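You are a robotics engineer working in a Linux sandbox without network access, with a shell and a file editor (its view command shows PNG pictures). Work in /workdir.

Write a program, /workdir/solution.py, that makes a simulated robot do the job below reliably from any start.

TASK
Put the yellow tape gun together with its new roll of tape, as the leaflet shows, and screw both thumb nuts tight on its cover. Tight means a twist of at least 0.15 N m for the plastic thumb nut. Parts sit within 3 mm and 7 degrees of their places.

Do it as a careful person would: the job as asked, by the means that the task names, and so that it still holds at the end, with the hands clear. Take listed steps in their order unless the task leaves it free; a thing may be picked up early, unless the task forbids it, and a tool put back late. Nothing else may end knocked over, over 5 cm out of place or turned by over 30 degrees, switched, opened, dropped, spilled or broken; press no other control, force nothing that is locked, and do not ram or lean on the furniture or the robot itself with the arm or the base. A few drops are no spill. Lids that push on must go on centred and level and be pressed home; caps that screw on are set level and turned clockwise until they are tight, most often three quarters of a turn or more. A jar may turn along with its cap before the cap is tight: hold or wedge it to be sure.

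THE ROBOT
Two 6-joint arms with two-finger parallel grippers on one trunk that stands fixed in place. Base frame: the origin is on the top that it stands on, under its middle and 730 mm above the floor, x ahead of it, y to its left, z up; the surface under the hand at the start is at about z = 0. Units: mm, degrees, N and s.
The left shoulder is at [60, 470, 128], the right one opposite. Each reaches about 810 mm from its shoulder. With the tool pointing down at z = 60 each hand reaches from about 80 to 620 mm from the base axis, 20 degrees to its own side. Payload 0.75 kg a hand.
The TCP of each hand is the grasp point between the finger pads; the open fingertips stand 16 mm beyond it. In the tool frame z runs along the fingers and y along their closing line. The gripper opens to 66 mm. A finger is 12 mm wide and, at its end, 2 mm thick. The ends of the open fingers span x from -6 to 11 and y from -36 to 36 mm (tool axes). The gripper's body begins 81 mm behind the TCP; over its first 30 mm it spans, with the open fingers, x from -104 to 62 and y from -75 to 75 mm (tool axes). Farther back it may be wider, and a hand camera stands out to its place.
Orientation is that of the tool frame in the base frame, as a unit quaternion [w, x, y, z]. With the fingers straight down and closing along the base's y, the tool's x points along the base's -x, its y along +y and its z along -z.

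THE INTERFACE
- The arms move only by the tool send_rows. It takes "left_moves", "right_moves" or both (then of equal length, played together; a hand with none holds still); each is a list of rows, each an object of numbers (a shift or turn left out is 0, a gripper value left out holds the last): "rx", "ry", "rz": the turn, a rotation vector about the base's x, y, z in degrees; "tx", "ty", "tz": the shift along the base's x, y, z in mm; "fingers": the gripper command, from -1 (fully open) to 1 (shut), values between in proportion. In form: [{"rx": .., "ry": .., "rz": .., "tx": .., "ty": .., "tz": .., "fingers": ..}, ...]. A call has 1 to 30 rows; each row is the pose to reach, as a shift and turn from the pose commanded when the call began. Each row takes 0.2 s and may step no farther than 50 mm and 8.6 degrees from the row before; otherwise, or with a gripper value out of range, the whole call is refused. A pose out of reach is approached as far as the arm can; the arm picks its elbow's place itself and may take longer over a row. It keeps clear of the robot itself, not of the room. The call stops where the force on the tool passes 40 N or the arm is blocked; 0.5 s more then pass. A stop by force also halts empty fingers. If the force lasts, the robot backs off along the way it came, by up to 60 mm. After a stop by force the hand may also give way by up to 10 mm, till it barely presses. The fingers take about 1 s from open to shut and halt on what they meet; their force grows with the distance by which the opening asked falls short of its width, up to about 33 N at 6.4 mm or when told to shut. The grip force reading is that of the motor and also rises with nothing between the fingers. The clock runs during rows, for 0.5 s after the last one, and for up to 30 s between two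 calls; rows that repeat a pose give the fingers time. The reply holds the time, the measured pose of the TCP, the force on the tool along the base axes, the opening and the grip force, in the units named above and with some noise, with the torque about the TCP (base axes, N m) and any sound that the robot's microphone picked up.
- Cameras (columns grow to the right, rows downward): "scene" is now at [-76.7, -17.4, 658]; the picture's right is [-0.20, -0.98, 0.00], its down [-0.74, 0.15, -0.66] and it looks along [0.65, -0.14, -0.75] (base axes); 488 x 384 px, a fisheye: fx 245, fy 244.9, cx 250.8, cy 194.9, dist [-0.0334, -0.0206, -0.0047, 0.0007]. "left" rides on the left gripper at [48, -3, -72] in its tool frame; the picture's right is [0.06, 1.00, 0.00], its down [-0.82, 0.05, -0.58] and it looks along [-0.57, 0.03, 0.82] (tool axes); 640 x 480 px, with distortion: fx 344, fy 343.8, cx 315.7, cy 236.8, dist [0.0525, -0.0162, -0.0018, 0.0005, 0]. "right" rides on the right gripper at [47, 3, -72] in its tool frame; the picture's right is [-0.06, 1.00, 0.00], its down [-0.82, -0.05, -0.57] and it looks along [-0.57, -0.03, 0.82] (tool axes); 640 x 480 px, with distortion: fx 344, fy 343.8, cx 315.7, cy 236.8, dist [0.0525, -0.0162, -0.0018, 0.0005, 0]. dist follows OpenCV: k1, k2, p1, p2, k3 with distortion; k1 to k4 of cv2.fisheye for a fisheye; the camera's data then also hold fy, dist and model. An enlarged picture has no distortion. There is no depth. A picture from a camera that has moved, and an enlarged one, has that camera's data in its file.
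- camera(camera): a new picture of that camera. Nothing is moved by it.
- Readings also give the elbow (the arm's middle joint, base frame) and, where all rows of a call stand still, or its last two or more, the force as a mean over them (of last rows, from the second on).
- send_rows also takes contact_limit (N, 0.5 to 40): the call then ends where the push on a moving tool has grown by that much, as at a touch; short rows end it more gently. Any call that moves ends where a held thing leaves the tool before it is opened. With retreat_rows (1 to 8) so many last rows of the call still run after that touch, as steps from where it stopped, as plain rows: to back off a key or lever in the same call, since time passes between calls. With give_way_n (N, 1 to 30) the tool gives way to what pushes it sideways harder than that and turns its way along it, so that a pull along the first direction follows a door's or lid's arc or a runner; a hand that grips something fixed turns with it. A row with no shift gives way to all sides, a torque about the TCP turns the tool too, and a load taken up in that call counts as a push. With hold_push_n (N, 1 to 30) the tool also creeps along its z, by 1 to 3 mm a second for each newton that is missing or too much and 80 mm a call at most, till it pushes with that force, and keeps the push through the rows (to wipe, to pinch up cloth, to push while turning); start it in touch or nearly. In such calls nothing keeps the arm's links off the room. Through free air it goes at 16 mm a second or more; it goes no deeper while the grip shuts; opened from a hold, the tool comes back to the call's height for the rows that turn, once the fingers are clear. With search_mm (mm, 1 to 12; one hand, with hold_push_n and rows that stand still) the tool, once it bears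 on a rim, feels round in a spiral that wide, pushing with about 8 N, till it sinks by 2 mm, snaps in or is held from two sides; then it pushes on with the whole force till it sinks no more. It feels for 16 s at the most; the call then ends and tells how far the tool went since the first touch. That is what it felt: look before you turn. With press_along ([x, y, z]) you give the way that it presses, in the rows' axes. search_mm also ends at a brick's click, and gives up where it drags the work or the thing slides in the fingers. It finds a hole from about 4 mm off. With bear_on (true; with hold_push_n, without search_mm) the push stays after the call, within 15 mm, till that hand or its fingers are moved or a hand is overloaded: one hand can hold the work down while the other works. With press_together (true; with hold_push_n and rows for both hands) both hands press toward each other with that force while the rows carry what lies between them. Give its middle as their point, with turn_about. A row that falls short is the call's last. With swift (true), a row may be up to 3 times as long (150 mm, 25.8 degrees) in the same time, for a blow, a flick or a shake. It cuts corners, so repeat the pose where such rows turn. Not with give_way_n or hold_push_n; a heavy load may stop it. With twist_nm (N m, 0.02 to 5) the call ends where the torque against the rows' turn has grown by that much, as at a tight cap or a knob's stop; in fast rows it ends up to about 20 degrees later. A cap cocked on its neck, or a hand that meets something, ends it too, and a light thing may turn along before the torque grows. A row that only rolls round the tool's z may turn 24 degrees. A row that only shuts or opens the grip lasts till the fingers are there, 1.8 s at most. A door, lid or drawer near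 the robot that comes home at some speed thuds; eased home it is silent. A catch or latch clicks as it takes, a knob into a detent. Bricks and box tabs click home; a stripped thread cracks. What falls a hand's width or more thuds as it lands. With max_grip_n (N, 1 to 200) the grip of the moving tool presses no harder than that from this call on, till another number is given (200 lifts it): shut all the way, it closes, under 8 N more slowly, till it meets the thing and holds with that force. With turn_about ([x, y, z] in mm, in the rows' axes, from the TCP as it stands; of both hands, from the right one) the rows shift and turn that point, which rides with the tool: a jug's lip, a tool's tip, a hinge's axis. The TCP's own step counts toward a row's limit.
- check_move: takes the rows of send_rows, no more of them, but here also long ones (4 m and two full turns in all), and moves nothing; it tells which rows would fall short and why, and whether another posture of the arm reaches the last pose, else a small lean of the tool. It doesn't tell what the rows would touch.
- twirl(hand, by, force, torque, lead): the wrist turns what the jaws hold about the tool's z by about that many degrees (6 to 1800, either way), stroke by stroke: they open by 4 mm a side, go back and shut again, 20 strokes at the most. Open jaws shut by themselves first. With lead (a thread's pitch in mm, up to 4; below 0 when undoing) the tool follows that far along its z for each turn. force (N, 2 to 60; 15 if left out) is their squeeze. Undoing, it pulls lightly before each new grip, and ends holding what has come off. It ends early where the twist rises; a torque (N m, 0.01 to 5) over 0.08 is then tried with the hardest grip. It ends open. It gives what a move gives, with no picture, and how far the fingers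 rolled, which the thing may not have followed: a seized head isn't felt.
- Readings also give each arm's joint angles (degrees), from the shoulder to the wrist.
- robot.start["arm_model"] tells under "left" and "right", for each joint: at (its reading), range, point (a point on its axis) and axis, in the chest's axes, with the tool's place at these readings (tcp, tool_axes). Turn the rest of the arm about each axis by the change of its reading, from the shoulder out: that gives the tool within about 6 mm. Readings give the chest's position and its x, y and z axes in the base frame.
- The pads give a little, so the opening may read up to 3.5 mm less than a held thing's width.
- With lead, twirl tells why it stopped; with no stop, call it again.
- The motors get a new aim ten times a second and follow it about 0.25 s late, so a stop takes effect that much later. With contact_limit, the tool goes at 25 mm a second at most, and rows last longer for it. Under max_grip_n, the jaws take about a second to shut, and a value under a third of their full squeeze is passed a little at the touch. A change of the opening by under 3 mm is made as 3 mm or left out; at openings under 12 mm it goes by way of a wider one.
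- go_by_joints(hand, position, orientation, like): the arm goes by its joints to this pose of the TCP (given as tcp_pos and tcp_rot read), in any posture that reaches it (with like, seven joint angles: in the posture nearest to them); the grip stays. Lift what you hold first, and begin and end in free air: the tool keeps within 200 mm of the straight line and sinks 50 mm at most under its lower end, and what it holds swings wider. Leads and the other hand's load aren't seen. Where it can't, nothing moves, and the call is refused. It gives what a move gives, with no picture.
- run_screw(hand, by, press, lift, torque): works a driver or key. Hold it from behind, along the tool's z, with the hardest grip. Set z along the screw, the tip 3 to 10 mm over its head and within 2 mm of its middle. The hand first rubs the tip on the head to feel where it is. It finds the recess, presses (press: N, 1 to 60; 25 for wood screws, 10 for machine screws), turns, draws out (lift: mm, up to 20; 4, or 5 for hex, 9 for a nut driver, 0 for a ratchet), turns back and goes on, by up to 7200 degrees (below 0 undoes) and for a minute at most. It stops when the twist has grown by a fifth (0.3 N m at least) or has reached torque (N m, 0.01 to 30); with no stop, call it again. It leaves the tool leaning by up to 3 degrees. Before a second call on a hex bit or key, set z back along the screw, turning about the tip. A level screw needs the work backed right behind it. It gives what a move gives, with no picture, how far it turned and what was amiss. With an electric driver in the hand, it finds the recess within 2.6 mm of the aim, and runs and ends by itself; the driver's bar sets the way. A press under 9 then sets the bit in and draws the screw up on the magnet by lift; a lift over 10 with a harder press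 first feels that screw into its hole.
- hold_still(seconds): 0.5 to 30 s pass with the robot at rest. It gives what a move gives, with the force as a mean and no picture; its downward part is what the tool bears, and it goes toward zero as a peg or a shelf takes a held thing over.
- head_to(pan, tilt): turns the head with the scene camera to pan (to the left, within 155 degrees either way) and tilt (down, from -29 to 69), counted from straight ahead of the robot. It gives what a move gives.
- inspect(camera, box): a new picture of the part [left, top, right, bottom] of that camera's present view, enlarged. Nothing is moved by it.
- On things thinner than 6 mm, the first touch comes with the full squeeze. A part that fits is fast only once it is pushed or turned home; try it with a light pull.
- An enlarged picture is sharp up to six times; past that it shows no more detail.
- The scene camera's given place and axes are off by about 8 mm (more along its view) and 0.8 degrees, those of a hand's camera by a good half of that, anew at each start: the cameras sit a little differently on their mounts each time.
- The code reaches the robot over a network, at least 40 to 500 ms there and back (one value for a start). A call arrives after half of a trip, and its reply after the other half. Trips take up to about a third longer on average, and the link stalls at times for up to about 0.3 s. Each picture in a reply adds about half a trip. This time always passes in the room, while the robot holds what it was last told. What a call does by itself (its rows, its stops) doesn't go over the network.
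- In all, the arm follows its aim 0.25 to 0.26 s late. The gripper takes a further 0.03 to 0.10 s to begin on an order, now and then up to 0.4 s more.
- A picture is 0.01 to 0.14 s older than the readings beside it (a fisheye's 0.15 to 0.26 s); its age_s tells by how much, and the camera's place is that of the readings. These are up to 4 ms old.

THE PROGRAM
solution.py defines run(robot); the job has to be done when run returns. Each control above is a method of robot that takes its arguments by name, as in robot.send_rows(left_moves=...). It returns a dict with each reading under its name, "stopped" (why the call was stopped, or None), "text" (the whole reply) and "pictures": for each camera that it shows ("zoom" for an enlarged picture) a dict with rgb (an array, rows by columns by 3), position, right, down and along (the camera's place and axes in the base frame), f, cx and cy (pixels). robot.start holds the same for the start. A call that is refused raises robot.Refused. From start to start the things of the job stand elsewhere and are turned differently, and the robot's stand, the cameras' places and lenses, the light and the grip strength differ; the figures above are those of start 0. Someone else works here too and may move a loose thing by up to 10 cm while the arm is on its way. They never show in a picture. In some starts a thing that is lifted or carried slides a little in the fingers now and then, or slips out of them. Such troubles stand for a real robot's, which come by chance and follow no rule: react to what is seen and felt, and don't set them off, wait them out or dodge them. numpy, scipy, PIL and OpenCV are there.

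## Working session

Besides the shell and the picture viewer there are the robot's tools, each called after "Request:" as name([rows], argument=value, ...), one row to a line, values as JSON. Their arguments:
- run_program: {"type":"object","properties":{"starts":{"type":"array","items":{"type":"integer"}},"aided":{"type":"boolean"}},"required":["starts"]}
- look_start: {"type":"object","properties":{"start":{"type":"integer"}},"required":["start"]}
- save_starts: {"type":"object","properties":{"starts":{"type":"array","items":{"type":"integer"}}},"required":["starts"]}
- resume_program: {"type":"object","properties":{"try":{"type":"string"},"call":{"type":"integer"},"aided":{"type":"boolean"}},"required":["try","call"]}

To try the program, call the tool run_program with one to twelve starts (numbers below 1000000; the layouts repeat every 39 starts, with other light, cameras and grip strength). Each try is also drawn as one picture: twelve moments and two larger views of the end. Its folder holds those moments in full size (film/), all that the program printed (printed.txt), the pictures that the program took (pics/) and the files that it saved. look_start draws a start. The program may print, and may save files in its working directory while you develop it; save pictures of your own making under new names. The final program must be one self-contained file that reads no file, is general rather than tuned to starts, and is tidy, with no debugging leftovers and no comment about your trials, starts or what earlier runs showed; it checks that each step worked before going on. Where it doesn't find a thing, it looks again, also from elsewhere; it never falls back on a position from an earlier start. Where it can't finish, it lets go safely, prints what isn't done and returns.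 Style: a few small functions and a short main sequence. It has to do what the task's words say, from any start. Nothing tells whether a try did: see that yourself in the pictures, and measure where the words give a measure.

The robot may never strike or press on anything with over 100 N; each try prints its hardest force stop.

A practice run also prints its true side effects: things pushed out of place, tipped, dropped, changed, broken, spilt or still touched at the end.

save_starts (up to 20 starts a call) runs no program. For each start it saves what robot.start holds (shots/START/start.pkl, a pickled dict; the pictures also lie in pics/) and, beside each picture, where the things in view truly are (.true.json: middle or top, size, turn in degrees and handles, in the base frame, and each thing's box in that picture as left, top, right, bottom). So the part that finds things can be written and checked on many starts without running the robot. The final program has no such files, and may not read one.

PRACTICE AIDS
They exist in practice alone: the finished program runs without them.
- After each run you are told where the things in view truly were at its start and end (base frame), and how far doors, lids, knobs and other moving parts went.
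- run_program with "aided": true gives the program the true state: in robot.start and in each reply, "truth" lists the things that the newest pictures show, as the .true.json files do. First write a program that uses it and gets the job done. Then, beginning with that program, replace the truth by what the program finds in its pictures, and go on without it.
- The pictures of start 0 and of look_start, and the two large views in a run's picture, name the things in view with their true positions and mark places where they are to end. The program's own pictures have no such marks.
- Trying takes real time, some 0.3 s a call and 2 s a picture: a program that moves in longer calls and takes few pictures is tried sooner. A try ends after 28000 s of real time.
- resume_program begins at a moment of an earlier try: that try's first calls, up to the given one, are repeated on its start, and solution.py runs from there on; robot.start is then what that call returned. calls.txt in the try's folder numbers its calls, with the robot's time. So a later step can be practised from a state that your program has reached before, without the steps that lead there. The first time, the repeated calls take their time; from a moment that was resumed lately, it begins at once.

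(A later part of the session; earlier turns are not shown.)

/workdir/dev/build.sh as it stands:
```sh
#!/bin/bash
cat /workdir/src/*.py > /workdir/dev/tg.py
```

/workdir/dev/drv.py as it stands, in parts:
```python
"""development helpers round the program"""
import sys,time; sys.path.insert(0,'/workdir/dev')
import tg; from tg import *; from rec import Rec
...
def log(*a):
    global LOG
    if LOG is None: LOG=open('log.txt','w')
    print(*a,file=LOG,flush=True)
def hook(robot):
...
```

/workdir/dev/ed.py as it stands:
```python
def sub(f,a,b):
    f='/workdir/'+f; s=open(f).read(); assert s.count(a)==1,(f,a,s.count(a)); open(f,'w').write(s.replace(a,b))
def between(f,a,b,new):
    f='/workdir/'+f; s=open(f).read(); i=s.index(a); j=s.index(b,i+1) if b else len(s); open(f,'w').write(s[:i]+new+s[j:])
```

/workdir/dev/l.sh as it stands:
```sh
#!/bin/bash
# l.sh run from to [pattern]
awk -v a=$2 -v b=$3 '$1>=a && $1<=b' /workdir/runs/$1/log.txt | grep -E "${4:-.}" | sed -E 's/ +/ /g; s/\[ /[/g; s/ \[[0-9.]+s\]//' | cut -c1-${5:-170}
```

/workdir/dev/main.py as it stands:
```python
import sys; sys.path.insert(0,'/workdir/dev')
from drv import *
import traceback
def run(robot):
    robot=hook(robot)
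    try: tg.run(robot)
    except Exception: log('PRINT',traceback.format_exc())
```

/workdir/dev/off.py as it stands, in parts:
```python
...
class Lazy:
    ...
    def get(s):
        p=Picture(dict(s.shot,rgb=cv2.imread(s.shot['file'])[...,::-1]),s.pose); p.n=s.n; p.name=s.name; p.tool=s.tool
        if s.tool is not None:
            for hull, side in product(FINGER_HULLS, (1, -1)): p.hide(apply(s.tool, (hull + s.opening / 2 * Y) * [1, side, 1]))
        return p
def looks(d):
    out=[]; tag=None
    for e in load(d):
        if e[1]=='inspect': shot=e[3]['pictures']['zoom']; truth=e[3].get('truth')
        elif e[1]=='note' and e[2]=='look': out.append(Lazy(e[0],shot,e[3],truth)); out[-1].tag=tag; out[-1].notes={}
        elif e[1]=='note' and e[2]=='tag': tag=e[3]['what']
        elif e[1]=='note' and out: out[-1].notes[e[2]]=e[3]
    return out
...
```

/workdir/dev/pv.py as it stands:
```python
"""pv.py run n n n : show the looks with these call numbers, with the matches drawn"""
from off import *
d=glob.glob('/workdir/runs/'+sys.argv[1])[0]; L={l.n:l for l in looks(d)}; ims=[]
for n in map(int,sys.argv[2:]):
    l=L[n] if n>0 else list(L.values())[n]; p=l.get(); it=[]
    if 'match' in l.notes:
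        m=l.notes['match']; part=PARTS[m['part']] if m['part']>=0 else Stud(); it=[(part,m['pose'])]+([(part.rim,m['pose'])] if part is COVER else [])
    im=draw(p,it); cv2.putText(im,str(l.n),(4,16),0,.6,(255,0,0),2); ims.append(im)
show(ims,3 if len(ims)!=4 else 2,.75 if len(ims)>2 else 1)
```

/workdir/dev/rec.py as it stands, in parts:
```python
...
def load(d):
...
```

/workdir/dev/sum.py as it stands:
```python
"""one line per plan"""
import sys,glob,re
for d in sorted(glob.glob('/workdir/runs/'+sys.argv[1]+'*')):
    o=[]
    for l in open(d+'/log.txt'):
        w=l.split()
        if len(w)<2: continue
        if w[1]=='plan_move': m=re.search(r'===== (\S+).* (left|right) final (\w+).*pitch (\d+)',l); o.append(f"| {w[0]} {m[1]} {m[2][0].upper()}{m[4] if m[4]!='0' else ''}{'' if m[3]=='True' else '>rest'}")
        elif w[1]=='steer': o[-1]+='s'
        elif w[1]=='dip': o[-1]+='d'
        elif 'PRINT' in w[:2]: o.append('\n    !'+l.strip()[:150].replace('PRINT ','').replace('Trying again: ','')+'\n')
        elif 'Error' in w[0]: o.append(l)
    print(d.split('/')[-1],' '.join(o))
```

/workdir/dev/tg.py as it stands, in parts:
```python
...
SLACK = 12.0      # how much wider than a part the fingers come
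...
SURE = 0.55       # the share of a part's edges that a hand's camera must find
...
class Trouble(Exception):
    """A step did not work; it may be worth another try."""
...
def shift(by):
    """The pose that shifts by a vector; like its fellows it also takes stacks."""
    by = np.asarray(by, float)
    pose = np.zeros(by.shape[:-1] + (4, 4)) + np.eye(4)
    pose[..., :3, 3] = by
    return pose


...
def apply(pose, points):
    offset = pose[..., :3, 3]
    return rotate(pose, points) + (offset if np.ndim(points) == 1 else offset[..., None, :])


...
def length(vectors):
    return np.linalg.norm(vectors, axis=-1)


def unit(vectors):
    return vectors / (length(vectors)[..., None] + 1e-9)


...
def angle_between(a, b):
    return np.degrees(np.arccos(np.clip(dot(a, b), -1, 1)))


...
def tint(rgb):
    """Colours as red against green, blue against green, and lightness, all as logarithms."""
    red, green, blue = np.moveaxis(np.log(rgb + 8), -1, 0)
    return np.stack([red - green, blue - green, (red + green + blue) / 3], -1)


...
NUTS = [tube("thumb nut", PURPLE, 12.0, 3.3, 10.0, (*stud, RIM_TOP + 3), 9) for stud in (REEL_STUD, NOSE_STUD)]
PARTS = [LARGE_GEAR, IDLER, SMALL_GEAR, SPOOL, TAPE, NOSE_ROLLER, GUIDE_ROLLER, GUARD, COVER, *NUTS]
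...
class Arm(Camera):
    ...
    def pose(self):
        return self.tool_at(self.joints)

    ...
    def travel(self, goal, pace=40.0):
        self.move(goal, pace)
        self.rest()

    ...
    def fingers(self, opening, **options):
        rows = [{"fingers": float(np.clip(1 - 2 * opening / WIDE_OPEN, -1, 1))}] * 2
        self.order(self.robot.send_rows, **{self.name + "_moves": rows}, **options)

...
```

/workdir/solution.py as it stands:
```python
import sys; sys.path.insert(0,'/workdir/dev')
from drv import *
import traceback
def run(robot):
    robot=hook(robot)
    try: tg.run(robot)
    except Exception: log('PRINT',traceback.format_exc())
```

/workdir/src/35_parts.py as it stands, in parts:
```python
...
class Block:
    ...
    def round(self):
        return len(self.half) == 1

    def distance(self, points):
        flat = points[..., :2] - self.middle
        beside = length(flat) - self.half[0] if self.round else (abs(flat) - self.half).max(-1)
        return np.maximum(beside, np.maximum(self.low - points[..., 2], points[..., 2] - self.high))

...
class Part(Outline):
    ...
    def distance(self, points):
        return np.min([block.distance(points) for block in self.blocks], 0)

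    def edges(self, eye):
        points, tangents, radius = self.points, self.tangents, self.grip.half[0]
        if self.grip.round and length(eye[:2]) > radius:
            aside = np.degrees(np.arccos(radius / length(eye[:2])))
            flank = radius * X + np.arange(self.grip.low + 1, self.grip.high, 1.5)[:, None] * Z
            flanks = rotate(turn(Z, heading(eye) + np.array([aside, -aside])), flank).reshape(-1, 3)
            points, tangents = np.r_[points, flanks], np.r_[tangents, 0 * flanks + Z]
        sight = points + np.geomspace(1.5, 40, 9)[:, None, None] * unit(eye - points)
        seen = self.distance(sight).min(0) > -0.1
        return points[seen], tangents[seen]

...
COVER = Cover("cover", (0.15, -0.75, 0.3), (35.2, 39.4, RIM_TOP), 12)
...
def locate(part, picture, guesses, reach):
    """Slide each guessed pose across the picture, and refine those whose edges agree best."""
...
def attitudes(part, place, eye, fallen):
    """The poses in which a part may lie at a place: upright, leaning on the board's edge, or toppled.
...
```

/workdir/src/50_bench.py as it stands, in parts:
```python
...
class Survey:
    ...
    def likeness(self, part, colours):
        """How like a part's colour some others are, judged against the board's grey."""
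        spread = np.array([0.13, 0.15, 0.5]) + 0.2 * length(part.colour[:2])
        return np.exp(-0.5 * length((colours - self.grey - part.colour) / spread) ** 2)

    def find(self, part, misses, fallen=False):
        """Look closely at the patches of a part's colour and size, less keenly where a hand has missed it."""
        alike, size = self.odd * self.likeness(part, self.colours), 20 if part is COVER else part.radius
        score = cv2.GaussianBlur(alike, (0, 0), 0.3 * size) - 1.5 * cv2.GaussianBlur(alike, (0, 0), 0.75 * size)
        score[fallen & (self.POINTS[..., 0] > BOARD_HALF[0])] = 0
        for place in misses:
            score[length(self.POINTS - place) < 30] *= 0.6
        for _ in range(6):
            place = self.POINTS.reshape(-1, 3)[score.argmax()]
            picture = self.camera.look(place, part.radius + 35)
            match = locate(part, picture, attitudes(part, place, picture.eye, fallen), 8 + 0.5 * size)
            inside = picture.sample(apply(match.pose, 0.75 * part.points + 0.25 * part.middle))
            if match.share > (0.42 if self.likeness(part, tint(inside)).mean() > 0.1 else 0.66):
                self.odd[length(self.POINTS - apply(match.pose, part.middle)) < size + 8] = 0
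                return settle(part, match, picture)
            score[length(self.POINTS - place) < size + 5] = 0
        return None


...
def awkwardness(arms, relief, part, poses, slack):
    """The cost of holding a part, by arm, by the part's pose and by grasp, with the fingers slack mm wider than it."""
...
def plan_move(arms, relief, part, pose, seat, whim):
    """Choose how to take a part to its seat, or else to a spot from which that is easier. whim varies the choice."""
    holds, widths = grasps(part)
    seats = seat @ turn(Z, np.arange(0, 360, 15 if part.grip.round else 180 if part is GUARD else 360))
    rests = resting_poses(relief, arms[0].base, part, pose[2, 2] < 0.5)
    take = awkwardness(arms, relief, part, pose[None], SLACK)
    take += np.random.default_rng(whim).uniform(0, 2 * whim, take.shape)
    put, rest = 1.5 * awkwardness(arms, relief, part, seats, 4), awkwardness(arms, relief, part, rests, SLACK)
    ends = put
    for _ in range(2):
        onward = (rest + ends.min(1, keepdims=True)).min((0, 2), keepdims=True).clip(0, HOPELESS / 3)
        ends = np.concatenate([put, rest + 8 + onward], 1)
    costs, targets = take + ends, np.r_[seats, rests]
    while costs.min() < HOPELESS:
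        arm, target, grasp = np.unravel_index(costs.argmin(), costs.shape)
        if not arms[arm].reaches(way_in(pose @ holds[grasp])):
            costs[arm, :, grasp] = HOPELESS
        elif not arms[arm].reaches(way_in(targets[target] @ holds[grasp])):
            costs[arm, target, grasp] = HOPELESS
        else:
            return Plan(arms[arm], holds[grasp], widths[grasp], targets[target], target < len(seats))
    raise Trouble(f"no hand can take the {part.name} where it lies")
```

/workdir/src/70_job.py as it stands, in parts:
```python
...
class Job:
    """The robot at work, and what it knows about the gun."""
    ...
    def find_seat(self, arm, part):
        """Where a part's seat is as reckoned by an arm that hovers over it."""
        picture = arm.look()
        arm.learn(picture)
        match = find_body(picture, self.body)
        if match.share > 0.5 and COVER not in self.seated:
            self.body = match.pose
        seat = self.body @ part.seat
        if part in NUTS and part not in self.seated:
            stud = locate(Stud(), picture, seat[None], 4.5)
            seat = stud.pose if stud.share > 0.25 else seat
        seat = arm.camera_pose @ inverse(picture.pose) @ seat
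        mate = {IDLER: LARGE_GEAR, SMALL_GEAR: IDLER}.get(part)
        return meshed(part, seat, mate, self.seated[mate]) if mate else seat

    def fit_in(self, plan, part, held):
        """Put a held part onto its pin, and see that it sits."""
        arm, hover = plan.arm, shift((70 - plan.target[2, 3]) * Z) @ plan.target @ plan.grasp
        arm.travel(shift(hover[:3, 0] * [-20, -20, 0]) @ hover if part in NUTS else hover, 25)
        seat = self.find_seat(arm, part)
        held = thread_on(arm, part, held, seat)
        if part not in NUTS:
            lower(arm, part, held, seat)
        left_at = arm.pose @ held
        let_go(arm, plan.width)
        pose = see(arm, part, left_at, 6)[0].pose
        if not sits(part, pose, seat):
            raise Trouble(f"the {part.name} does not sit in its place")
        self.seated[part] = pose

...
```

```bash
cd /workdir; for s in 26 58; do awk '/plan_move ===== thumb/{c++} c>=2' runs/027_start$s/log.txt | grep -E "stud|dip at|find_seat" | sed -E 's/ +/ /g; s/\[ /[/g; s/ \[[0-9.]+s\]//; s/wanted.*//; s/body.*//; s/from guess.*//' | awk '/dip/{if(k++%2==1) printf "%s %s %s; ",$4,$5,$6; next} {k=0; print}' | cut -c1-260 | head -12; done
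```

```text
627 locate stud [28.02 90.42 40. ] tilt 0.0 share 0.19 13 
627 find_seat [28.78 90.42 40.07] 
[29.32 88.98 48.7; [28.72 90.1 48.65]; [28.72 89.55 48.81]; [29.46 90.33 48.62]; [27.23 90.4 48.7; [30.18 89.54 48.63]; [28.6 91.36 48.69]; 730 locate stud [26.6 86.06 40. ] tilt 0.0 share 0.24 16 
730 find_seat [28.6 90.51 39.93] 
[29.29 88.98 48.78]; [27.93 90.6 48.71]; [29.33 89.22 48.78]; [28.57 90.55 48.55]; [27.53 89.48 48.66]; [30.21 88.85 45.39]; 802 find_seat [28.53 90.66 39.92] 
[27.72 90.38 63.06]; 
684 locate stud [26.01 90.13 40. ] tilt 0.0 share 0.15 10 
684 find_seat [28.58 90.7 40.23] 
[28.86 89.24 49.66]; [28.89 89.6 49.37]; [27.92 88.8 49.38]; [28.73 90.18 49.44]; [27.99 89.45 49.36]; [29.24 89.1 49.12]; [28.54 91.84 49.29]; 788 locate stud [25.23 89.41 40. ] tilt 0.0 share 0.28 19 
788 find_seat [25.48 89.34 40.06] 
[26.32 88.73 49.; [26.28 88.4 48.77]; [25.69 87.25 48.68]; [26.49 89.19 48.74]; [24.79 89.33 48.89]; [26.99 88.46 48.54]; [25.65 89.89 48.83]; 900 locate stud [25.75 86.71 40. ] tilt 0.0 share 0.15 10 
900 find_seat [28.53 90.6 40.07] 
[28.41 89.2 48.73]; [28.84 89.96 48.59]; [28.55 89.99 48.53]; [28.61 90.23 48.69]; [27.32 90.46 48.69]; [30.71 89.15 47.72]; 967 find_seat [28.7 90.62 40.12] 
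[31.32 90.52 60.17]; 
```

```bash
cd /workdir; grep -h "locate stud" runs/02[67]*/log.txt | sed -E 's/.*share ([0-9.]+).*/\1/' | sort -n | tr '\n' ' '; python3 - <<'E'
import sys; sys.path.insert(0,'dev')
from ed import *
sub('src/70_job.py','''        arm.travel(shift(hover[:3, 0] * [-20, -20, 0]) @ hover if part in NUTS else hover, 25)
''','''        if part in NUTS:  # stop short, so that the camera sees past the nut
            hover = shift(-30 * unit(hover[:3, 0] * [1, 1, 0])) @ hover
        arm.travel(hover, 25)
''')
sub('src/70_job.py','stud.share > 0.25','stud.share > 0.32')
sub('src/50_bench.py','''    put, rest = 1.5 * awkwardness(arms, relief, part, seats, 4), awkwardness(arms, relief, part, rests, SLACK)
    ends = put
''','''    put = (3.5 if part in NUTS else 1.5) * awkwardness(arms, relief, part, seats, 4)
    rest, ends = awkwardness(arms, relief, part, rests, SLACK), put
''')
E
bash dev/build.sh
cat > dev/drop.py <<'E'
import sys,os; sys.path.insert(0,'/workdir/dev')
from drv import *
import traceback
def run(robot):
    robot=hook(robot)
    start=int(os.getcwd().split('start')[-1])
    todo={13:[0,9],15:[1,8],18:[4,10],20:[5,7],21:[3,6],23:[2]}[start%39]
    fs=Job.find_seat
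    def find_seat(s,arm,part):
        if PARTS.index(part) in todo and part not in s.seated:
            todo.remove(PARTS.index(part)); arm.fingers(66); arm.fingers(0); raise Trouble('DROPPED ON PURPOSE')
        return fs(s,arm,part)
    Job.find_seat=find_seat
    try: tg.run(robot)
    except Exception: log('PRINT',traceback.format_exc())
E
cp dev/drop.py solution.py
```

```text
0.15 0.15 0.19 0.24 0.25 0.28 0.33 0.39 0.39 0.43 0.43 0.46 0.48 0.48 0.54 0.55 0.63 0.64 0.64 0.64 0.75 0.88 0.9 0.9 0.9 0.91 0.91 0.93 0.93 0.95 0.98 0.98 1.0 1.0 1.0 
```

Request:
run_program(starts=[13,15,18,20,21,23])

```text
start 13: the program ran to its end; ended at 1189 s after 846 calls; force stops 0; side effects: none; picture: runs/028_start13/film.png
truly, at the start (base frame, mm): large reel gear middle [285.0, -479.0, 19.0], turned 101.0 degrees; idler gear middle [255.0, -333.0, 22.0], turned 136.0 degrees; small winding gear middle [490.0, -391.0, 22.0], turned 117.0 degrees; adhesive tape roll middle [414.0, -427.0, 17.0], turned 2.0 degrees; take-up spool middle [352.0, -378.0, 18.0], turned 27.0 degrees; guide roller middle [265.0, -159.0, 21.0], turned -104.0 degrees; nose roller middle [192.0, 68.0, 21.0], turned -134.0 degrees; reel guard middle [276.0, -55.0, 20.0], turned 96.0 degrees; tape gun cover middle [439.0, 253.0, 19.0], turned -31.0 degrees; plastic thumb nut middle [198.0, -177.0, 16.0], turned -45.0 degrees; plastic thumb nut middle [198.0, -112.0, 16.0], turned -142.0 degrees; wooden stamp middle [290.0, 670.0, 11.0], turned -82.0 degrees; box leaflet middle [518.0, 830.0, 133.0], turned -90.0 degrees; tape gun body middle [386.0, -92.0, 30.0], turned -90.0 degrees; grey project board middle [345.0, -80.0, 13.0], turned -90.0 degrees
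truly, at the end (base frame, mm): idler gear middle [361.0, -54.0, 26.0], turned 119.0 degrees; adhesive tape roll middle [380.0, -93.0, 27.0], turned -17.0 degrees; nose roller middle [346.0, 43.0, 25.0], turned -134.0 degrees; reel guard middle [427.0, -75.0, 23.0], turned 90.0 degrees; tape gun cover middle [386.0, -48.0, 45.0], turned -90.0 degrees; plastic thumb nut middle [374.0, 11.0, 45.0], turned -154.0 degrees; wooden stamp middle [290.0, 670.0, 11.0], turned -82.0 degrees; white tray middle [230.0, -680.0, 14.0], turned -90.0 degrees; paint pot middle [60.0, -690.0, 24.0], turned -90.0 degrees; tape gun body middle [386.0, -90.0, 30.0], turned -90.0 degrees; box leaflet middle [518.0, 830.0, 133.0], turned -90.0 degrees

start 15: the program ran to its end; ended at 389 s after 487 calls; force stops 0; side effects: none; picture: runs/028_start15/film.png
truly, at the start (base frame, mm): large reel gear middle [240.0, -358.0, 22.0], turned -15.0 degrees; idler gear middle [208.0, -273.0, 22.0], turned -18.0 degrees; small winding gear middle [325.0, -476.0, 20.0], turned -35.0 degrees; adhesive tape roll middle [464.0, -465.0, 17.0], turned -147.0 degrees; take-up spool middle [486.0, -354.0, 18.0], turned -117.0 degrees; nose roller middle [168.0, 52.0, 10.0], turned -35.0 degrees; reel guard middle [254.0, 51.0, 20.0], turned -96.0 degrees; tape gun cover middle [384.0, 203.0, 19.0], turned -166.0 degrees; plastic thumb nut middle [262.0, -84.0, 16.0], turned 39.0 degrees; plastic thumb nut middle [255.0, -6.0, 16.0], turned -91.0 degrees; grey project board middle [345.0, -80.0, 13.0], turned -90.0 degrees; tape gun body middle [386.0, -92.0, 30.0], turned -90.0 degrees; tape gun leaflet middle [610.0, -80.0, 133.0], turned -90.0 degrees
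truly, at the end (base frame, mm): large reel gear middle [380.0, -95.0, 26.0], turned -16.0 degrees; idler gear middle [361.0, -56.0, 30.0], turned -163.0 degrees; small winding gear middle [325.0, -476.0, 20.0], turned -35.0 degrees; adhesive tape roll middle [464.0, -465.0, 17.0], turned -147.0 degrees; take-up spool middle [486.0, -354.0, 18.0], turned -117.0 degrees; nose roller middle [168.0, 52.0, 10.0], turned -35.0 degrees; reel guard middle [254.0, 51.0, 20.0], turned -96.0 degrees; tape gun cover middle [384.0, 203.0, 19.0], turned -166.0 degrees; plastic thumb nut middle [262.0, -84.0, 16.0], turned 39.0 degrees; plastic thumb nut middle [255.0, -6.0, 16.0], turned -91.0 degrees; wooden stamp middle [290.0, 670.0, 11.0], turned -82.0 degrees; white tray middle [230.0, -680.0, 14.0], turned -90.0 degrees; tape gun body middle [386.0, -93.0, 30.0], turned -90.0 degrees; paint pot middle [60.0, -690.0, 24.0], turned -90.0 degrees; box leaflet middle [518.0, 830.0, 133.0], turned -90.0 degrees

start 18: the program ran to its end; ended at 6471 s after 4996 calls; force stops 0; side effects: none; picture: runs/028_start18/film.png
truly, at the start (base frame, mm): large reel gear middle [287.0, -474.0, 21.0], turned 20.0 degrees; idler gear middle [196.0, -15.0, 22.0], turned 158.0 degrees; small winding gear middle [349.0, -341.0, 22.0], turned 164.0 degrees; adhesive tape roll middle [372.0, -443.0, 17.0], turned -81.0 degrees; take-up spool middle [443.0, -348.0, 18.0], turned 101.0 degrees; nose roller middle [163.0, -301.0, 10.0], turned 110.0 degrees; reel guard middle [235.0, -316.0, 20.0], turned -82.0 degrees; tape gun cover middle [398.0, 275.0, 19.0], turned -180.0 degrees; plastic thumb nut middle [230.0, 154.0, 16.0], turned -84.0 degrees; plastic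 thumb nut middle [204.0, 93.0, 16.0], turned 17.0 degrees; wooden stamp middle [290.0, 670.0, 11.0], turned -82.0 degrees; white tray middle [230.0, -680.0, 14.0], turned -90.0 degrees; box leaflet middle [518.0, 830.0, 133.0], turned -90.0 degrees; tape gun body middle [386.0, -92.0, 30.0], turned -90.0 degrees
truly, at the end (base frame, mm): idler gear middle [364.0, -58.0, 26.0], turned 13.0 degrees; adhesive tape roll middle [382.0, -98.0, 27.0], turned -74.0 degrees; nose roller middle [350.0, 39.0, 25.0], turned 149.0 degrees; reel guard middle [429.0, -80.0, 23.0], turned 89.0 degrees; tape gun cover middle [388.0, -52.0, 45.0], turned -91.0 degrees; plastic thumb nut middle [377.0, 7.0, 45.0], turned 34.0 degrees; wooden stamp middle [290.0, 670.0, 11.0], turned -82.0 degrees; white tray middle [230.0, -680.0, 14.0], turned -90.0 degrees; paint pot middle [60.0, -690.0, 24.0], turned -90.0 degrees; tape gun body middle [387.0, -94.0, 30.0], turned -91.0 degrees; box leaflet middle [518.0, 830.0, 133.0], turned -90.0 degrees

start 20: the program ran to its end; ended at 844 s after 619 calls; force stops 6, the hardest at 40 N; side effects: none; picture: runs/028_start20/film.png
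truly, at the start (base frame, mm): large reel gear middle [152.0, -271.0, 11.0], turned 20.0 degrees; idler gear middle [153.0, -10.0, 11.0], turned -145.0 degrees; small winding gear middle [493.0, -379.0, 22.0], turned 110.0 degrees; adhesive tape roll middle [316.0, -355.0, 17.0], turned 87.0 degrees; take-up spool middle [362.0, -433.0, 18.0], turned -169.0 degrees; guide roller middle [286.0, -61.0, 21.0], turned -47.0 degrees; nose roller middle [219.0, -40.0, 21.0], turned -126.0 degrees; reel guard middle [204.0, 146.0, 20.0], turned -16.0 degrees; tape gun cover middle [342.0, 276.0, 19.0], turned -90.0 degrees; plastic thumb nut middle [107.0, -112.0, 5.0], turned -96.0 degrees; plastic thumb nut middle [219.0, 190.0, 16.0], turned 57.0 degrees; grey project board middle [345.0, -80.0, 13.0], turned -90.0 degrees; tape gun body middle [386.0, -92.0, 30.0], turned -90.0 degrees; tape gun leaflet middle [610.0, -80.0, 133.0], turned -90.0 degrees
truly, at the end (base frame, mm): large reel gear middle [379.0, -96.0, 26.0], turned 18.0 degrees; idler gear middle [361.0, -57.0, 26.0], turned -112.0 degrees; adhesive tape roll middle [380.0, -96.0, 27.0], turned 83.0 degrees; take-up spool middle [385.0, -32.0, 28.0], turned -135.0 degrees; reel guard middle [204.0, 146.0, 20.0], turned -16.0 degrees; tape gun cover middle [342.0, 276.0, 19.0], turned -90.0 degrees; plastic thumb nut middle [107.0, -112.0, 5.0], turned -96.0 degrees; plastic thumb nut middle [219.0, 190.0, 16.0], turned 57.0 degrees; wooden stamp middle [290.0, 670.0, 11.0], turned -82.0 degrees; white tray middle [230.0, -680.0, 14.0], turned -90.0 degrees; tape gun body middle [385.0, -93.0, 30.0], turned -90.0 degrees; paint pot middle [60.0, -690.0, 24.0], turned -90.0 degrees; box leaflet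 middle [519.0, 830.0, 133.0], turned -90.0 degrees

start 21: the program ran to its end; ended at 1231 s after 889 calls; force stops 0; side effects: none; picture: runs/028_start21/film.png
truly, at the start (base frame, mm): large reel gear middle [281.0, -425.0, 22.0], turned 25.0 degrees; idler gear middle [243.0, -189.0, 22.0], turned -166.0 degrees; small winding gear middle [388.0, -444.0, 22.0], turned 155.0 degrees; adhesive tape roll middle [493.0, -375.0, 17.0], turned 124.0 degrees; take-up spool middle [298.0, -310.0, 18.0], turned 76.0 degrees; guide roller middle [282.0, -73.0, 21.0], turned -154.0 degrees; nose roller middle [161.0, 208.0, 10.0], turned 43.0 degrees; reel guard middle [168.0, 140.0, 9.0], turned -2.0 degrees; tape gun cover middle [456.0, 240.0, 19.0], turned -20.0 degrees; plastic thumb nut middle [270.0, 195.0, 16.0], turned 30.0 degrees; plastic thumb nut middle [200.0, 103.0, 16.0], turned -68.0 degrees; grey project board middle [345.0, -80.0, 13.0], turned -90.0 degrees; tape gun body middle [386.0, -92.0, 30.0], turned -90.0 degrees; tape gun leaflet middle [610.0, -80.0, 133.0], turned -90.0 degrees
truly, at the end (base frame, mm): idler gear middle [361.0, -54.0, 26.0], turned 41.0 degrees; adhesive tape roll middle [380.0, -93.0, 27.0], turned 157.0 degrees; nose roller middle [345.0, 43.0, 25.0], turned 35.0 degrees; reel guard middle [426.0, -75.0, 23.0], turned 90.0 degrees; tape gun cover middle [385.0, -47.0, 45.0], turned -90.0 degrees; plastic thumb nut middle [373.0, 11.0, 45.0], turned -137.0 degrees; wooden stamp middle [290.0, 670.0, 11.0], turned -82.0 degrees; white tray middle [230.0, -680.0, 14.0], turned -90.0 degrees; paint pot middle [60.0, -690.0, 24.0], turned -90.0 degrees; tape gun body middle [386.0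, -90.0, 30.0], turned -90.0 degrees; box leaflet middle [518.0, 830.0, 133.0], turned -90.0 degrees

start 23: the program ran to its end; ended at 1540 s after 860 calls; force stops 0; side effects: none; picture: runs/028_start23/film.png
truly, at the start (base frame, mm): large reel gear middle [156.0, -305.0, 11.0], turned -129.0 degrees; idler gear middle [254.0, -454.0, 22.0], turned 73.0 degrees; small winding gear middle [327.0, -379.0, 22.0], turned -123.0 degrees; adhesive tape roll middle [452.0, -512.0, 17.0], turned -96.0 degrees; take-up spool middle [489.0, -425.0, 18.0], turned -49.0 degrees; guide roller middle [272.0, -305.0, 21.0], turned 159.0 degrees; nose roller middle [245.0, -359.0, 21.0], turned -122.0 degrees; reel guard middle [204.0, -36.0, 20.0], turned 173.0 degrees; tape gun cover middle [438.0, 182.0, 19.0], turned 89.0 degrees; plastic thumb nut middle [195.0, -227.0, 16.0], turned 6.0 degrees; plastic thumb nut middle [288.0, -9.0, 16.0], turned -45.0 degrees; wooden stamp middle [290.0, 620.0, 11.0], turned -82.0 degrees; box leaflet middle [519.0, 780.0, 133.0], turned -90.0 degrees; white tray middle [230.0, -730.0, 14.0], turned -90.0 degrees; tape gun body middle [386.0, -142.0, 30.0], turned -90.0 degrees; grey project board middle [345.0, -130.0, 13.0], turned -90.0 degrees
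truly, at the end (base frame, mm): idler gear middle [362.0, -107.0, 26.0], turned 70.0 degrees; small winding gear middle [386.0, -83.0, 26.0], turned -67.0 degrees; adhesive tape roll middle [379.0, -145.0, 27.0], turned -97.0 degrees; take-up spool middle [386.0, -83.0, 28.0], turned -23.0 degrees; guide roller middle [344.0, -68.0, 25.0], turned 128.0 degrees; reel guard middle [427.0, -129.0, 23.0], turned 89.0 degrees; tape gun cover middle [387.0, -101.0, 45.0], turned -90.0 degrees; plastic thumb nut middle [375.0, -42.0, 45.0], turned -124.0 degrees; wooden stamp middle [290.0, 620.0, 11.0], turned -82.0 degrees; white tray middle [230.0, -730.0, 14.0], turned -90.0 degrees; tape gun body middle [386.0, -143.0, 30.0], turned -91.0 degrees; box leaflet middle [519.0, 780.0, 133.0], turned -90.0 degrees; grey project board middle [345.0, -130.0, 13.0], turned -90.0 degrees
```

```bash
cd /workdir; python3 dev/sum.py 028 | cut -c1-130
```

```text
028_start13 | 65 large Rs 
    !85 DROPPED ON PURPOSE.
 | 116 large R | 141 idler Rssd | 185 small Rssd | 229 take-up Rssd | 272 tape Rssdd | 315 nose Lssd | 356 guide R 
    !363 the guide roller is not where it should be.
 | 376 guide Rssdd | 417 reel R28ssd | 459 cover L28ssd | 496 thumb Rs 
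    !518 DROPPED ON PURPOSE.
 | 540 thumb Rssddsssssssss | 682 thumb R15ssddddsssdsssdddsss 
    !846 The tape gun is put together and both thumb nuts are tight.

028_start15 | 64 large Rssd | 110 idler Rs 
    !132 DROPPED ON PURPOSE.
 | 154 idler R15 
    !161 the idler gear is not where it should be.
 | 186 idler R28 
    !193 the idler gear is not where it should be.
 | 219 idler R28 
    !226 the idler gear is not where it should be.
 | 252 idler R15 
    !259 the idler gear is not where it should be.
 | 285 idler R28 
    !292 the idler gear is not where it should be.
 | 318 idler R15 
    !325 the idler gear is not where it should be.
 | 351 idler R28 
    !358 the idler gear is not where it should be.
 | 384 idler R15 
    !391 the idler gear is not where it should be.
 | 417 idler R28 
    !424 the idler gear is not where it should be.
 | 447 idler L28 
    !454 the idler gear is not where it should be.
 | 480 idler R28 
    !487 the idler gear is not where it should be.
 
    !487 Stopped: too many tries with the idler gear. Not yet fast in the gun: idler gear, small gear, take-up spool, tape roll, n

028_start18 | 65 large Rssd | 110 idler Rssd | 158 small R 
    !165 the small gear is not where it should be.
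 | 182 small Rssdd | 229 take-up Rssd | 273 tape Rs 
    !293 DROPPED ON PURPOSE.
 | 320 tape R | 341 nose R15ssdd | 383 guide Rssd | 424 reel R28ssd | 471 cover L15ssd | 509 thumb R15ssdsssdssdsssss | 648 thumb 
    !670 DROPPED ON PURPOSE.
 | 679 thumb L28ssddsssssssdssddsssssdss 
    !1187 a thumb nut does not get tight.
sssdssdssssssds 
    !1503 the left arm halted: stopped in row 12 (left hand): the held thing left the tool; the commanded pose is now the measured
 
    !1516 the thumb nut is not where it should be.
 | 1537 thumb R15ssdddsddsdssssdsssddsdssdsddssds 
    !2045 a thumb nut does not get tight.
sdssddsssssdssdssssss 
    !2518 a thumb nut does not get tight.
ssssddssssdsssdssdsss 
    !2989 a thumb nut does not get tight.
sdddssdddsddsddssssdssdssssds 
    !3464 a thumb nut does not get tight.
sddsssd 
    !3572 the left arm halted: stopped in row 8 (left hand): the held thing left the tool; the commanded pose is now the measured 
ssdssssdssssdddsddssdsdss 
    !4044 a thumb nut does not get tight.
ssssssddssssssddsdssds 
    !4504 a thumb nut does not get tight.
sdddsssssssdddsddsdsssddsddsdds 
    !4996 a thumb nut does not get tight.
 
    !4996 Stopped: too many tries with the thumb nut. Not yet fast in the gun: thumb nut

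028_start20 | 65 large Rssd | 114 idler Rssd | 160 small Rssd | 205 take-up Rssdd | 260 tape Rssd | 304 nose Ls 
    !326 DROPPED ON PURPOSE.
 | 340 nose R90>rests 
    !355 the fingers did not close on the nose roller.
 | 369 nose R51>rest 
    !382 something is in the way of the right hand.
 | 396 nose R51>rest 
    !408 the right arm halted: stopped in row 8 (right hand): the force on the tool passed its limit at 40 N (the readings are fro
 | 422 nose R51>rest 
    !434 the right arm halted: stopped in row 8 (right hand): the force on the tool passed its limit at 40 N (the readings are fro
 | 448 nose R51>rest 
    !460 the right arm halted: stopped in row 8 (right hand): the force on the tool passed its limit at 40 N (the readings are fro
 | 474 nose R51>rest 
    !487 something is in the way of the right hand.
 | 501 nose R51>rest 
    !514 something is in the way of the right hand.
 | 528 nose R51>rest 
    !540 the right arm halted: stopped in row 8 (right hand): the force on the tool passed its limit at 40 N (the readings are fro
 | 554 nose R51>rest 
    !566 the right arm halted: stopped in row 8 (right hand): the force on the tool passed its limit at 40 N (the readings are fro
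 | 580 nose R51>rest 
    !593 something is in the way of the right hand.
 | 607 nose R51>rest 
    !619 the right arm halted: stopped in row 8 (right hand): the force on the tool passed its limit at 40 N (the readings are fro
 
    !619 Stopped: too many tries with the nose roller. Not yet fast in the gun: nose roller, guide roller, reel guard, cover, thum

028_start21 | 64 large Rssd | 111 idler R 
    !118 the idler gear is not where it should be.
 | 136 idler Rssd | 183 small Rssdd | 233 take-up Rs 
    !255 DROPPED ON PURPOSE.
 | 283 take-up R15 | 306 tape Rssd | 347 nose Lssd | 387 guide Rs 
    !410 DROPPED ON PURPOSE.
 | 436 guide R | 456 reel L>rests | 492 reel R28ssd | 531 cover L28ssd | 568 thumb R15ssddssssssssds | 737 thumb L15ssddsssdsdsssd
    !889 The tape gun is put together and both thumb nuts are tight.

028_start23 | 64 large Rssd | 111 idler Rssdd | 161 small Rs 
    !182 DROPPED ON PURPOSE.
 | 211 small R15 
    !218 the small gear is not where it should be.
 | 248 small Rssd | 295 take-up Rssd | 341 tape Rssd | 384 nose Rssd | 426 guide R15ssdd | 471 reel R28ssd | 518 cover L28ssd | 55
    !860 The tape gun is put together and both thumb nuts are tight.
```

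```bash
cd /workdir; cp dev/main.py solution.py; dev/l.sh 028_start18 670 900 "locate|PRINT|roll [0-9]|plan" 120 | sed 's/dq.*//; s/from guess.*//' | awk '/ roll /{printf "%s:%s ",$3,$5; next} {print}'; python3 - <<'E'
import sys,re; sys.path.insert(0,'/workdir/dev')
from rec import load
for e in load('/workdir/runs/028_start18'):
    if e[1] in('send_rows','go_by_joints') and e[0]>500:
        m=re.findall(r'.*(?:sound|heard|crack|thud|click).*',e[3]['text'])
        if m: print(e[0],m)
E
```

```text
670 PRINT Trying again: DROPPED ON PURPOSE.
677 locate thumb nut [52.18 133.99 13.18] tilt 0.5 share 0.81 87 
679 plan_move ===== thumb nut left final True w 24.0 target [27.93 88.44 39.96] q take [-43. 28. 93. -33. 39. -115.] q p
684 locate thumb nut [53.99 134.11 10.3 ] tilt 3.3 share 0.97 90 
694 locate stud [31.03 89.25 40. ] tilt 0.0 share 0.9 60 
695 locate thumb nut [34.14 115.93 72.06] tilt 0.9 share 0.88 49 
700 locate thumb nut [30.68 89.88 48.64] tilt 0.9 share 0.95 54 
702 locate thumb nut [30.54 90.04 47.03] tilt 1.1 share 0.98 56 
706 locate thumb nut [30.06 90.62 39.87] tilt 1.4 share 0.94 66 
1:0.05 716 locate thumb nut [29.87 90.28 39.84] tilt 0.4 share 0.87 91 
13:0.07 13:0.02 13:0.02 13:0.02 13:0.06 13:0.03 13:0.02 13:0.01 13:0.04 13:0.03 13:0.02 13:0.0 13:0.02 13:0.04 13:0.01 13:0.02 13:0.01 13:0.03 13:0.01 13:0.05 13:0.04 13:0.0 747 locate thumb nut [31.21 89.22 40.32] tilt 0.8 share 0.85 89 
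13:0.02 13:0.04 13:0.03 13:0.03 13:-0.01 13:0.03 13:0.04 13:0.05 13:0.0 13:0.05 13:0.01 13:0.0 13:0.01 13:0.03 13:0.02 13:0.0 13:-0.01 13:0.03 13:0.05 13:0.06 13:-0.01 13:0.02 775 locate thumb nut [29.94 88.56 40.32] tilt 0.7 share 0.82 86 
13:0.05 13:0.04 13:0.0 13:0.04 13:0.01 13:0.03 13:-0.01 13:0.03 13:-0.02 13:0.0 13:0.0 13:-0.01 13:0.03 13:-0.02 13:-0.02 13:0.01 13:0.02 13:0.01 13:0.02 13:0.01 13:0.01 13:-0.01 804 locate thumb nut [30.84 88.13 40.26] tilt 0.7 share 0.86 89 
13:0.03 13:0.02 13:0.04 13:0.04 13:0.02 13:0.03 13:0.02 13:0.07 13:0.03 13:-0.01 13:0.05 13:0.02 13:0.03 13:-0.02 13:-0.01 13:-0.01 13:0.02 13:0.03 13:0.02 13:0.0 13:0.03 13:-0.01 835 locate thumb nut [31.21 88.3 40.32] tilt 0.6 share 0.82 86 
13:0.03 13:0.02 13:0.01 13:0.03 13:0.03 13:0.07 13:0.0 13:0.02 13:0.02 13:-0.02 13:-0.02 13:0.0 13:0.03 13:0.02 13:0.05 13:0.02 13:0.03 13:0.01 13:0.01 13:0.03 13:0.03 13:0.0 864 locate thumb nut [31.07 87.48 40.64] tilt 0.7 share 0.93 97 
13:-0.03 13:0.01 13:0.01 13:0.04 13:0.01 13:0.03 13:-0.02 13:-0.01 13:0.03 13:0.0 13:0.0 13:0.02 13:-0.01 13:0.0 13:-0.02 13:0.02 13:0.02 13:0.04 13:0.02 13:0.02 13:0.01 13:0.03 892 locate thumb nut [31.01 87.49 40.3 ] tilt 0.5 share 0.82 85 
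13:0.04 13:-0.02 13:0.03 13:0.02 13:0.02 
```

```bash
cd /workdir; dev/l.sh 028_start15 133 195 "(locate|settle) idler" 100 | sed 's/from guess.*//' | awk '!($2=="locate" && $(NF-1)<0.3)'; dev/l.sh 028_start23 190 260 "(locate|settle) small" 100 | sed 's/from guess.*//' | awk '!($2=="locate" && $(NF-1)<0.3)'; dev/l.sh 028_start20 327 410 "(locate|settle) nose|plan_move|fingers 0" 170 | sed 's/from guess.*//'; python3 dev/pv.py 028_start20 $(grep "settle nose" runs/028_start20/log.txt | awk '$1>340{print $1}' | sed -n '1p;3p')
```

```text
144 locate idler gear [121.77 -353.11 14.36] tilt 50.4 share 0.42 28 
146 locate idler gear [-33.17 -368.55 10.8 ] tilt 54.5 share 0.79 171 
146 settle idler gear [-41.99 -358.34 25.1 ] 54.5
174 locate idler gear [122.52 -353.49 13.44] tilt 50.3 share 0.43 32 
176 locate idler gear [-30.32 -371.88 6.09] tilt 54.5 share 0.78 169 
176 settle idler gear [-42.83 -358.27 25.17] 54.5
208 locate small gear [21.62 -5.29 28.67] tilt 40.6 share 0.48 43 
208 settle small gear [24.44 -11.03 24.27] 40.4
232 locate small gear [125.69 -352.62 10.7 ] tilt 46.0 share 0.31 78 
244 locate small gear [56.74 -26.71 -10.66] tilt 38.8 share 0.32 73 
245 locate small gear [39.36 47.54 19.15] tilt 4.8 share 0.92 232 
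245 settle small gear [39.36 47.54 19.15] 4.8
253 locate small gear [39.24 47.16 19.11] tilt 4.7 share 0.91 253 
253 settle small gear [39.24 47.16 19.11] 4.7
338 locate nose roller [-16.67 -49.39 18.7 ] tilt 84.5 share 0.48 55 
338 settle nose roller [-18.57 -48.89 21.67] 90.0
340 plan_move ===== nose roller right final False w 21.1 target [-100. 80. 21.52] q take [58. 18. 106. -20. 52. -15.] q put [74. 44. 60. -12. 89. 56.] pitch 90.0
345 locate nose roller [-16.73 -57.2 21.16] tilt 91.6 share 0.41 46 
345 locate nose roller [-17.18 -57.62 23.9 ] tilt 102.2 share 0.74 82 
345 settle nose roller [-17.84 -57.87 24.9 ] 102.0
350 fingers 0 0.0
367 locate nose roller [-16.57 -68.37 17.97] tilt 93.0 share 0.45 50 
367 settle nose roller [-19.18 -67.54 21.6 ] 90.0
369 plan_move ===== nose roller right final False w 21.1 target [-100. 80. 11.] q take [72. 44. 79. -47. 96. 14.] q put [87. 44. 75. -53. 82. 121.] pitch 51.0
374 locate nose roller [-20.45 -69.16 21.93] tilt 90.7 share 0.32 36 
374 locate nose roller [-14.61 -69.82 30.48] tilt 89.6 share 0.64 71 
374 settle nose roller [-14.61 -69.82 30.48] 89.6
394 locate nose roller [-16.66 -68.62 17.94] tilt 91.7 share 0.48 54 
394 settle nose roller [-19.21 -67.95 21.77] 90.0
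396 plan_move ===== nose roller right final False w 21.1 target [-100. 80. 11.] q take [72. 44. 81. -48. 94. 14.] q put [87. 44. 75. -53. 82. 121.] pitch 51.0
401 locate nose roller [-20.55 -69.18 21.91] tilt 90.4 share 0.39 43 
401 locate nose roller [-27.46 -64.92 22.17] tilt 113.1 share 0.65 72 
401 settle nose roller [-27.46 -64.92 22.17] 113.1
```

View /workdir/dev/v.png

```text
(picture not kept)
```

```bash
cd /workdir; python3 - <<'E'
import sys; sys.path.insert(0,'dev')
from ed import *
sub('src/35_parts.py','''        seen = self.distance(sight).min(0) > -0.1
        return''','''        seen = np.flatnonzero(self.distance(sight).min(0) > -0.1)
        cells = (unit(points[seen] - eye) * length(eye)).round() @ [1, 1e4, 1e8]
        seen = seen[np.unique(cells, return_index=True)[1]]
        return''')
sub('src/50_bench.py','''            if match.share > (0.42 if self.likeness(part, tint(inside)).mean() > 0.1 else 0.66):
''','''            off_colour = self.likeness(part, tint(inside)).mean() < 0.1
            if match.share > SURE + 0.15 * fallen + 0.15 * off_colour:
''')
E
bash dev/build.sh
cat > dev/treg2.py <<'E'
from off import *
import collections,re
R=collections.defaultdict(list)
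for d in sorted(glob.glob('/workdir/runs/'+sys.argv[1]+'*')):
    old={}
    for l in open(d+'/log.txt'):
        w=l.split()
        if len(w)>1 and w[1]=='locate': old[int(w[0])]=float(w[w.index('share')+1])
    seen=set()
    for l in looks(d):
        if l.n not in old or l.name!='scene': continue
        part=PARTS[l.notes['match']['part']]; pose=l.notes['match']['pose']; key=(part.name,l.name,tuple((pose[:2,3]/25).round()))
        if key in seen: continue
        seen.add(key); p=l.get()
        c=apply(pose,part.middle); c=c+(c-p.eye)*(20-c[2])/(c-p.eye)[2]+[2,-2,0]
        m=locate(part,p,attitudes(part,c,p.eye,False),8+.5*(20 if part is COVER else part.radius))
        if .4<m.share<.66 or abs(m.share-old[l.n])>.15: print(d[-11:],l.n,part.name,m.pose[:3,3].round(),round(angle_between(m.pose[:3,2],Z)),old[l.n],round(m.share,2))
        R[part.name].append(m.share)
print(sum(map(len,R.values())))
E
python3 dev/treg2.py 02[5678]
```

```text
025_start10 596 thumb nut [-83. 343.  17.] 0 0.3 0.89
025_start10 597 thumb nut [ 265. -527.   23.] 96 0.22 0.46
025_start10 598 thumb nut [-367.  218.   27.] 85 0.2 0.41
025_start10 599 thumb nut [ 253. -513.   20.] 95 0.19 0.49
025_start10 600 thumb nut [127. 377.  15.] 69 0.19 0.44
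025_start10 632 thumb nut [-104.  170.   17.] 1 0.35 0.9
025_start10 692 thumb nut [ 269. -533.   21.] 96 0.19 0.46
025_start10 1236 thumb nut [-371.  217.   13.] 93 0.3 0.61
026_start14 61 small gear [ 11. 409.  15.] 66 0.11 0.33
026_start14 657 thumb nut [-20. -59.  18.] 95 0.21 0.47
026_start14 658 thumb nut [-143. -360.   22.] 86 0.23 0.39
026_start14 659 thumb nut [ 130. -372.   16.] 62 0.25 0.43
026_start14 661 thumb nut [131. 375.  17.] 63 0.18 0.34
026_start19 58 thumb nut [-164.  253.   19.] 91 0.36 0.91
026_start19 60 thumb nut [-143.  -25.   20.] 94 0.31 0.53
026_start19 62 thumb nut [-21. -59.  17.] 92 0.23 0.41
026_start19 698 thumb nut [127.  59.  18.] 93 0.34 0.54
026_start19 905 thumb nut [ -81. -537.   28.] 90 0.19 0.43
026_start24 55 take-up spool [ 155. -297.   12.] 38 0.59 0.63
027_start12 54 cover [ 30. 342.  11.] 0 0.68 0.65
027_start12 62 small gear [ -4. 414.  23.] 67 0.09 0.42
027_start41 61 small gear [  3. 411.  23.] 69 0.08 0.46
028_start13 531 thumb nut [ 149. -354.   17.] 48 0.56 0.43
028_start15 144 idler gear [ 123. -354.   13.] 47 0.42 0.41
028_start15 440 idler gear [120. 367.  14.] 64 0.7 0.63
028_start18 1525 thumb nut [130. 387.  16.] 63 0.56 0.46
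028_start20 338 nose roller [ -1. -57.  28.] 93 0.48 0.52
028_start20 367 nose roller [-17. -68.  18.] 93 0.45 0.5
028_start21 270 take-up spool [122. 365.  20.] 63 0.59 0.44
028_start21 417 guide roller [-190.  219.    6.] 2 0.44 0.45
028_start23 196 small gear [ 125. -346.    8.] 54 0.29 0.52
423
```

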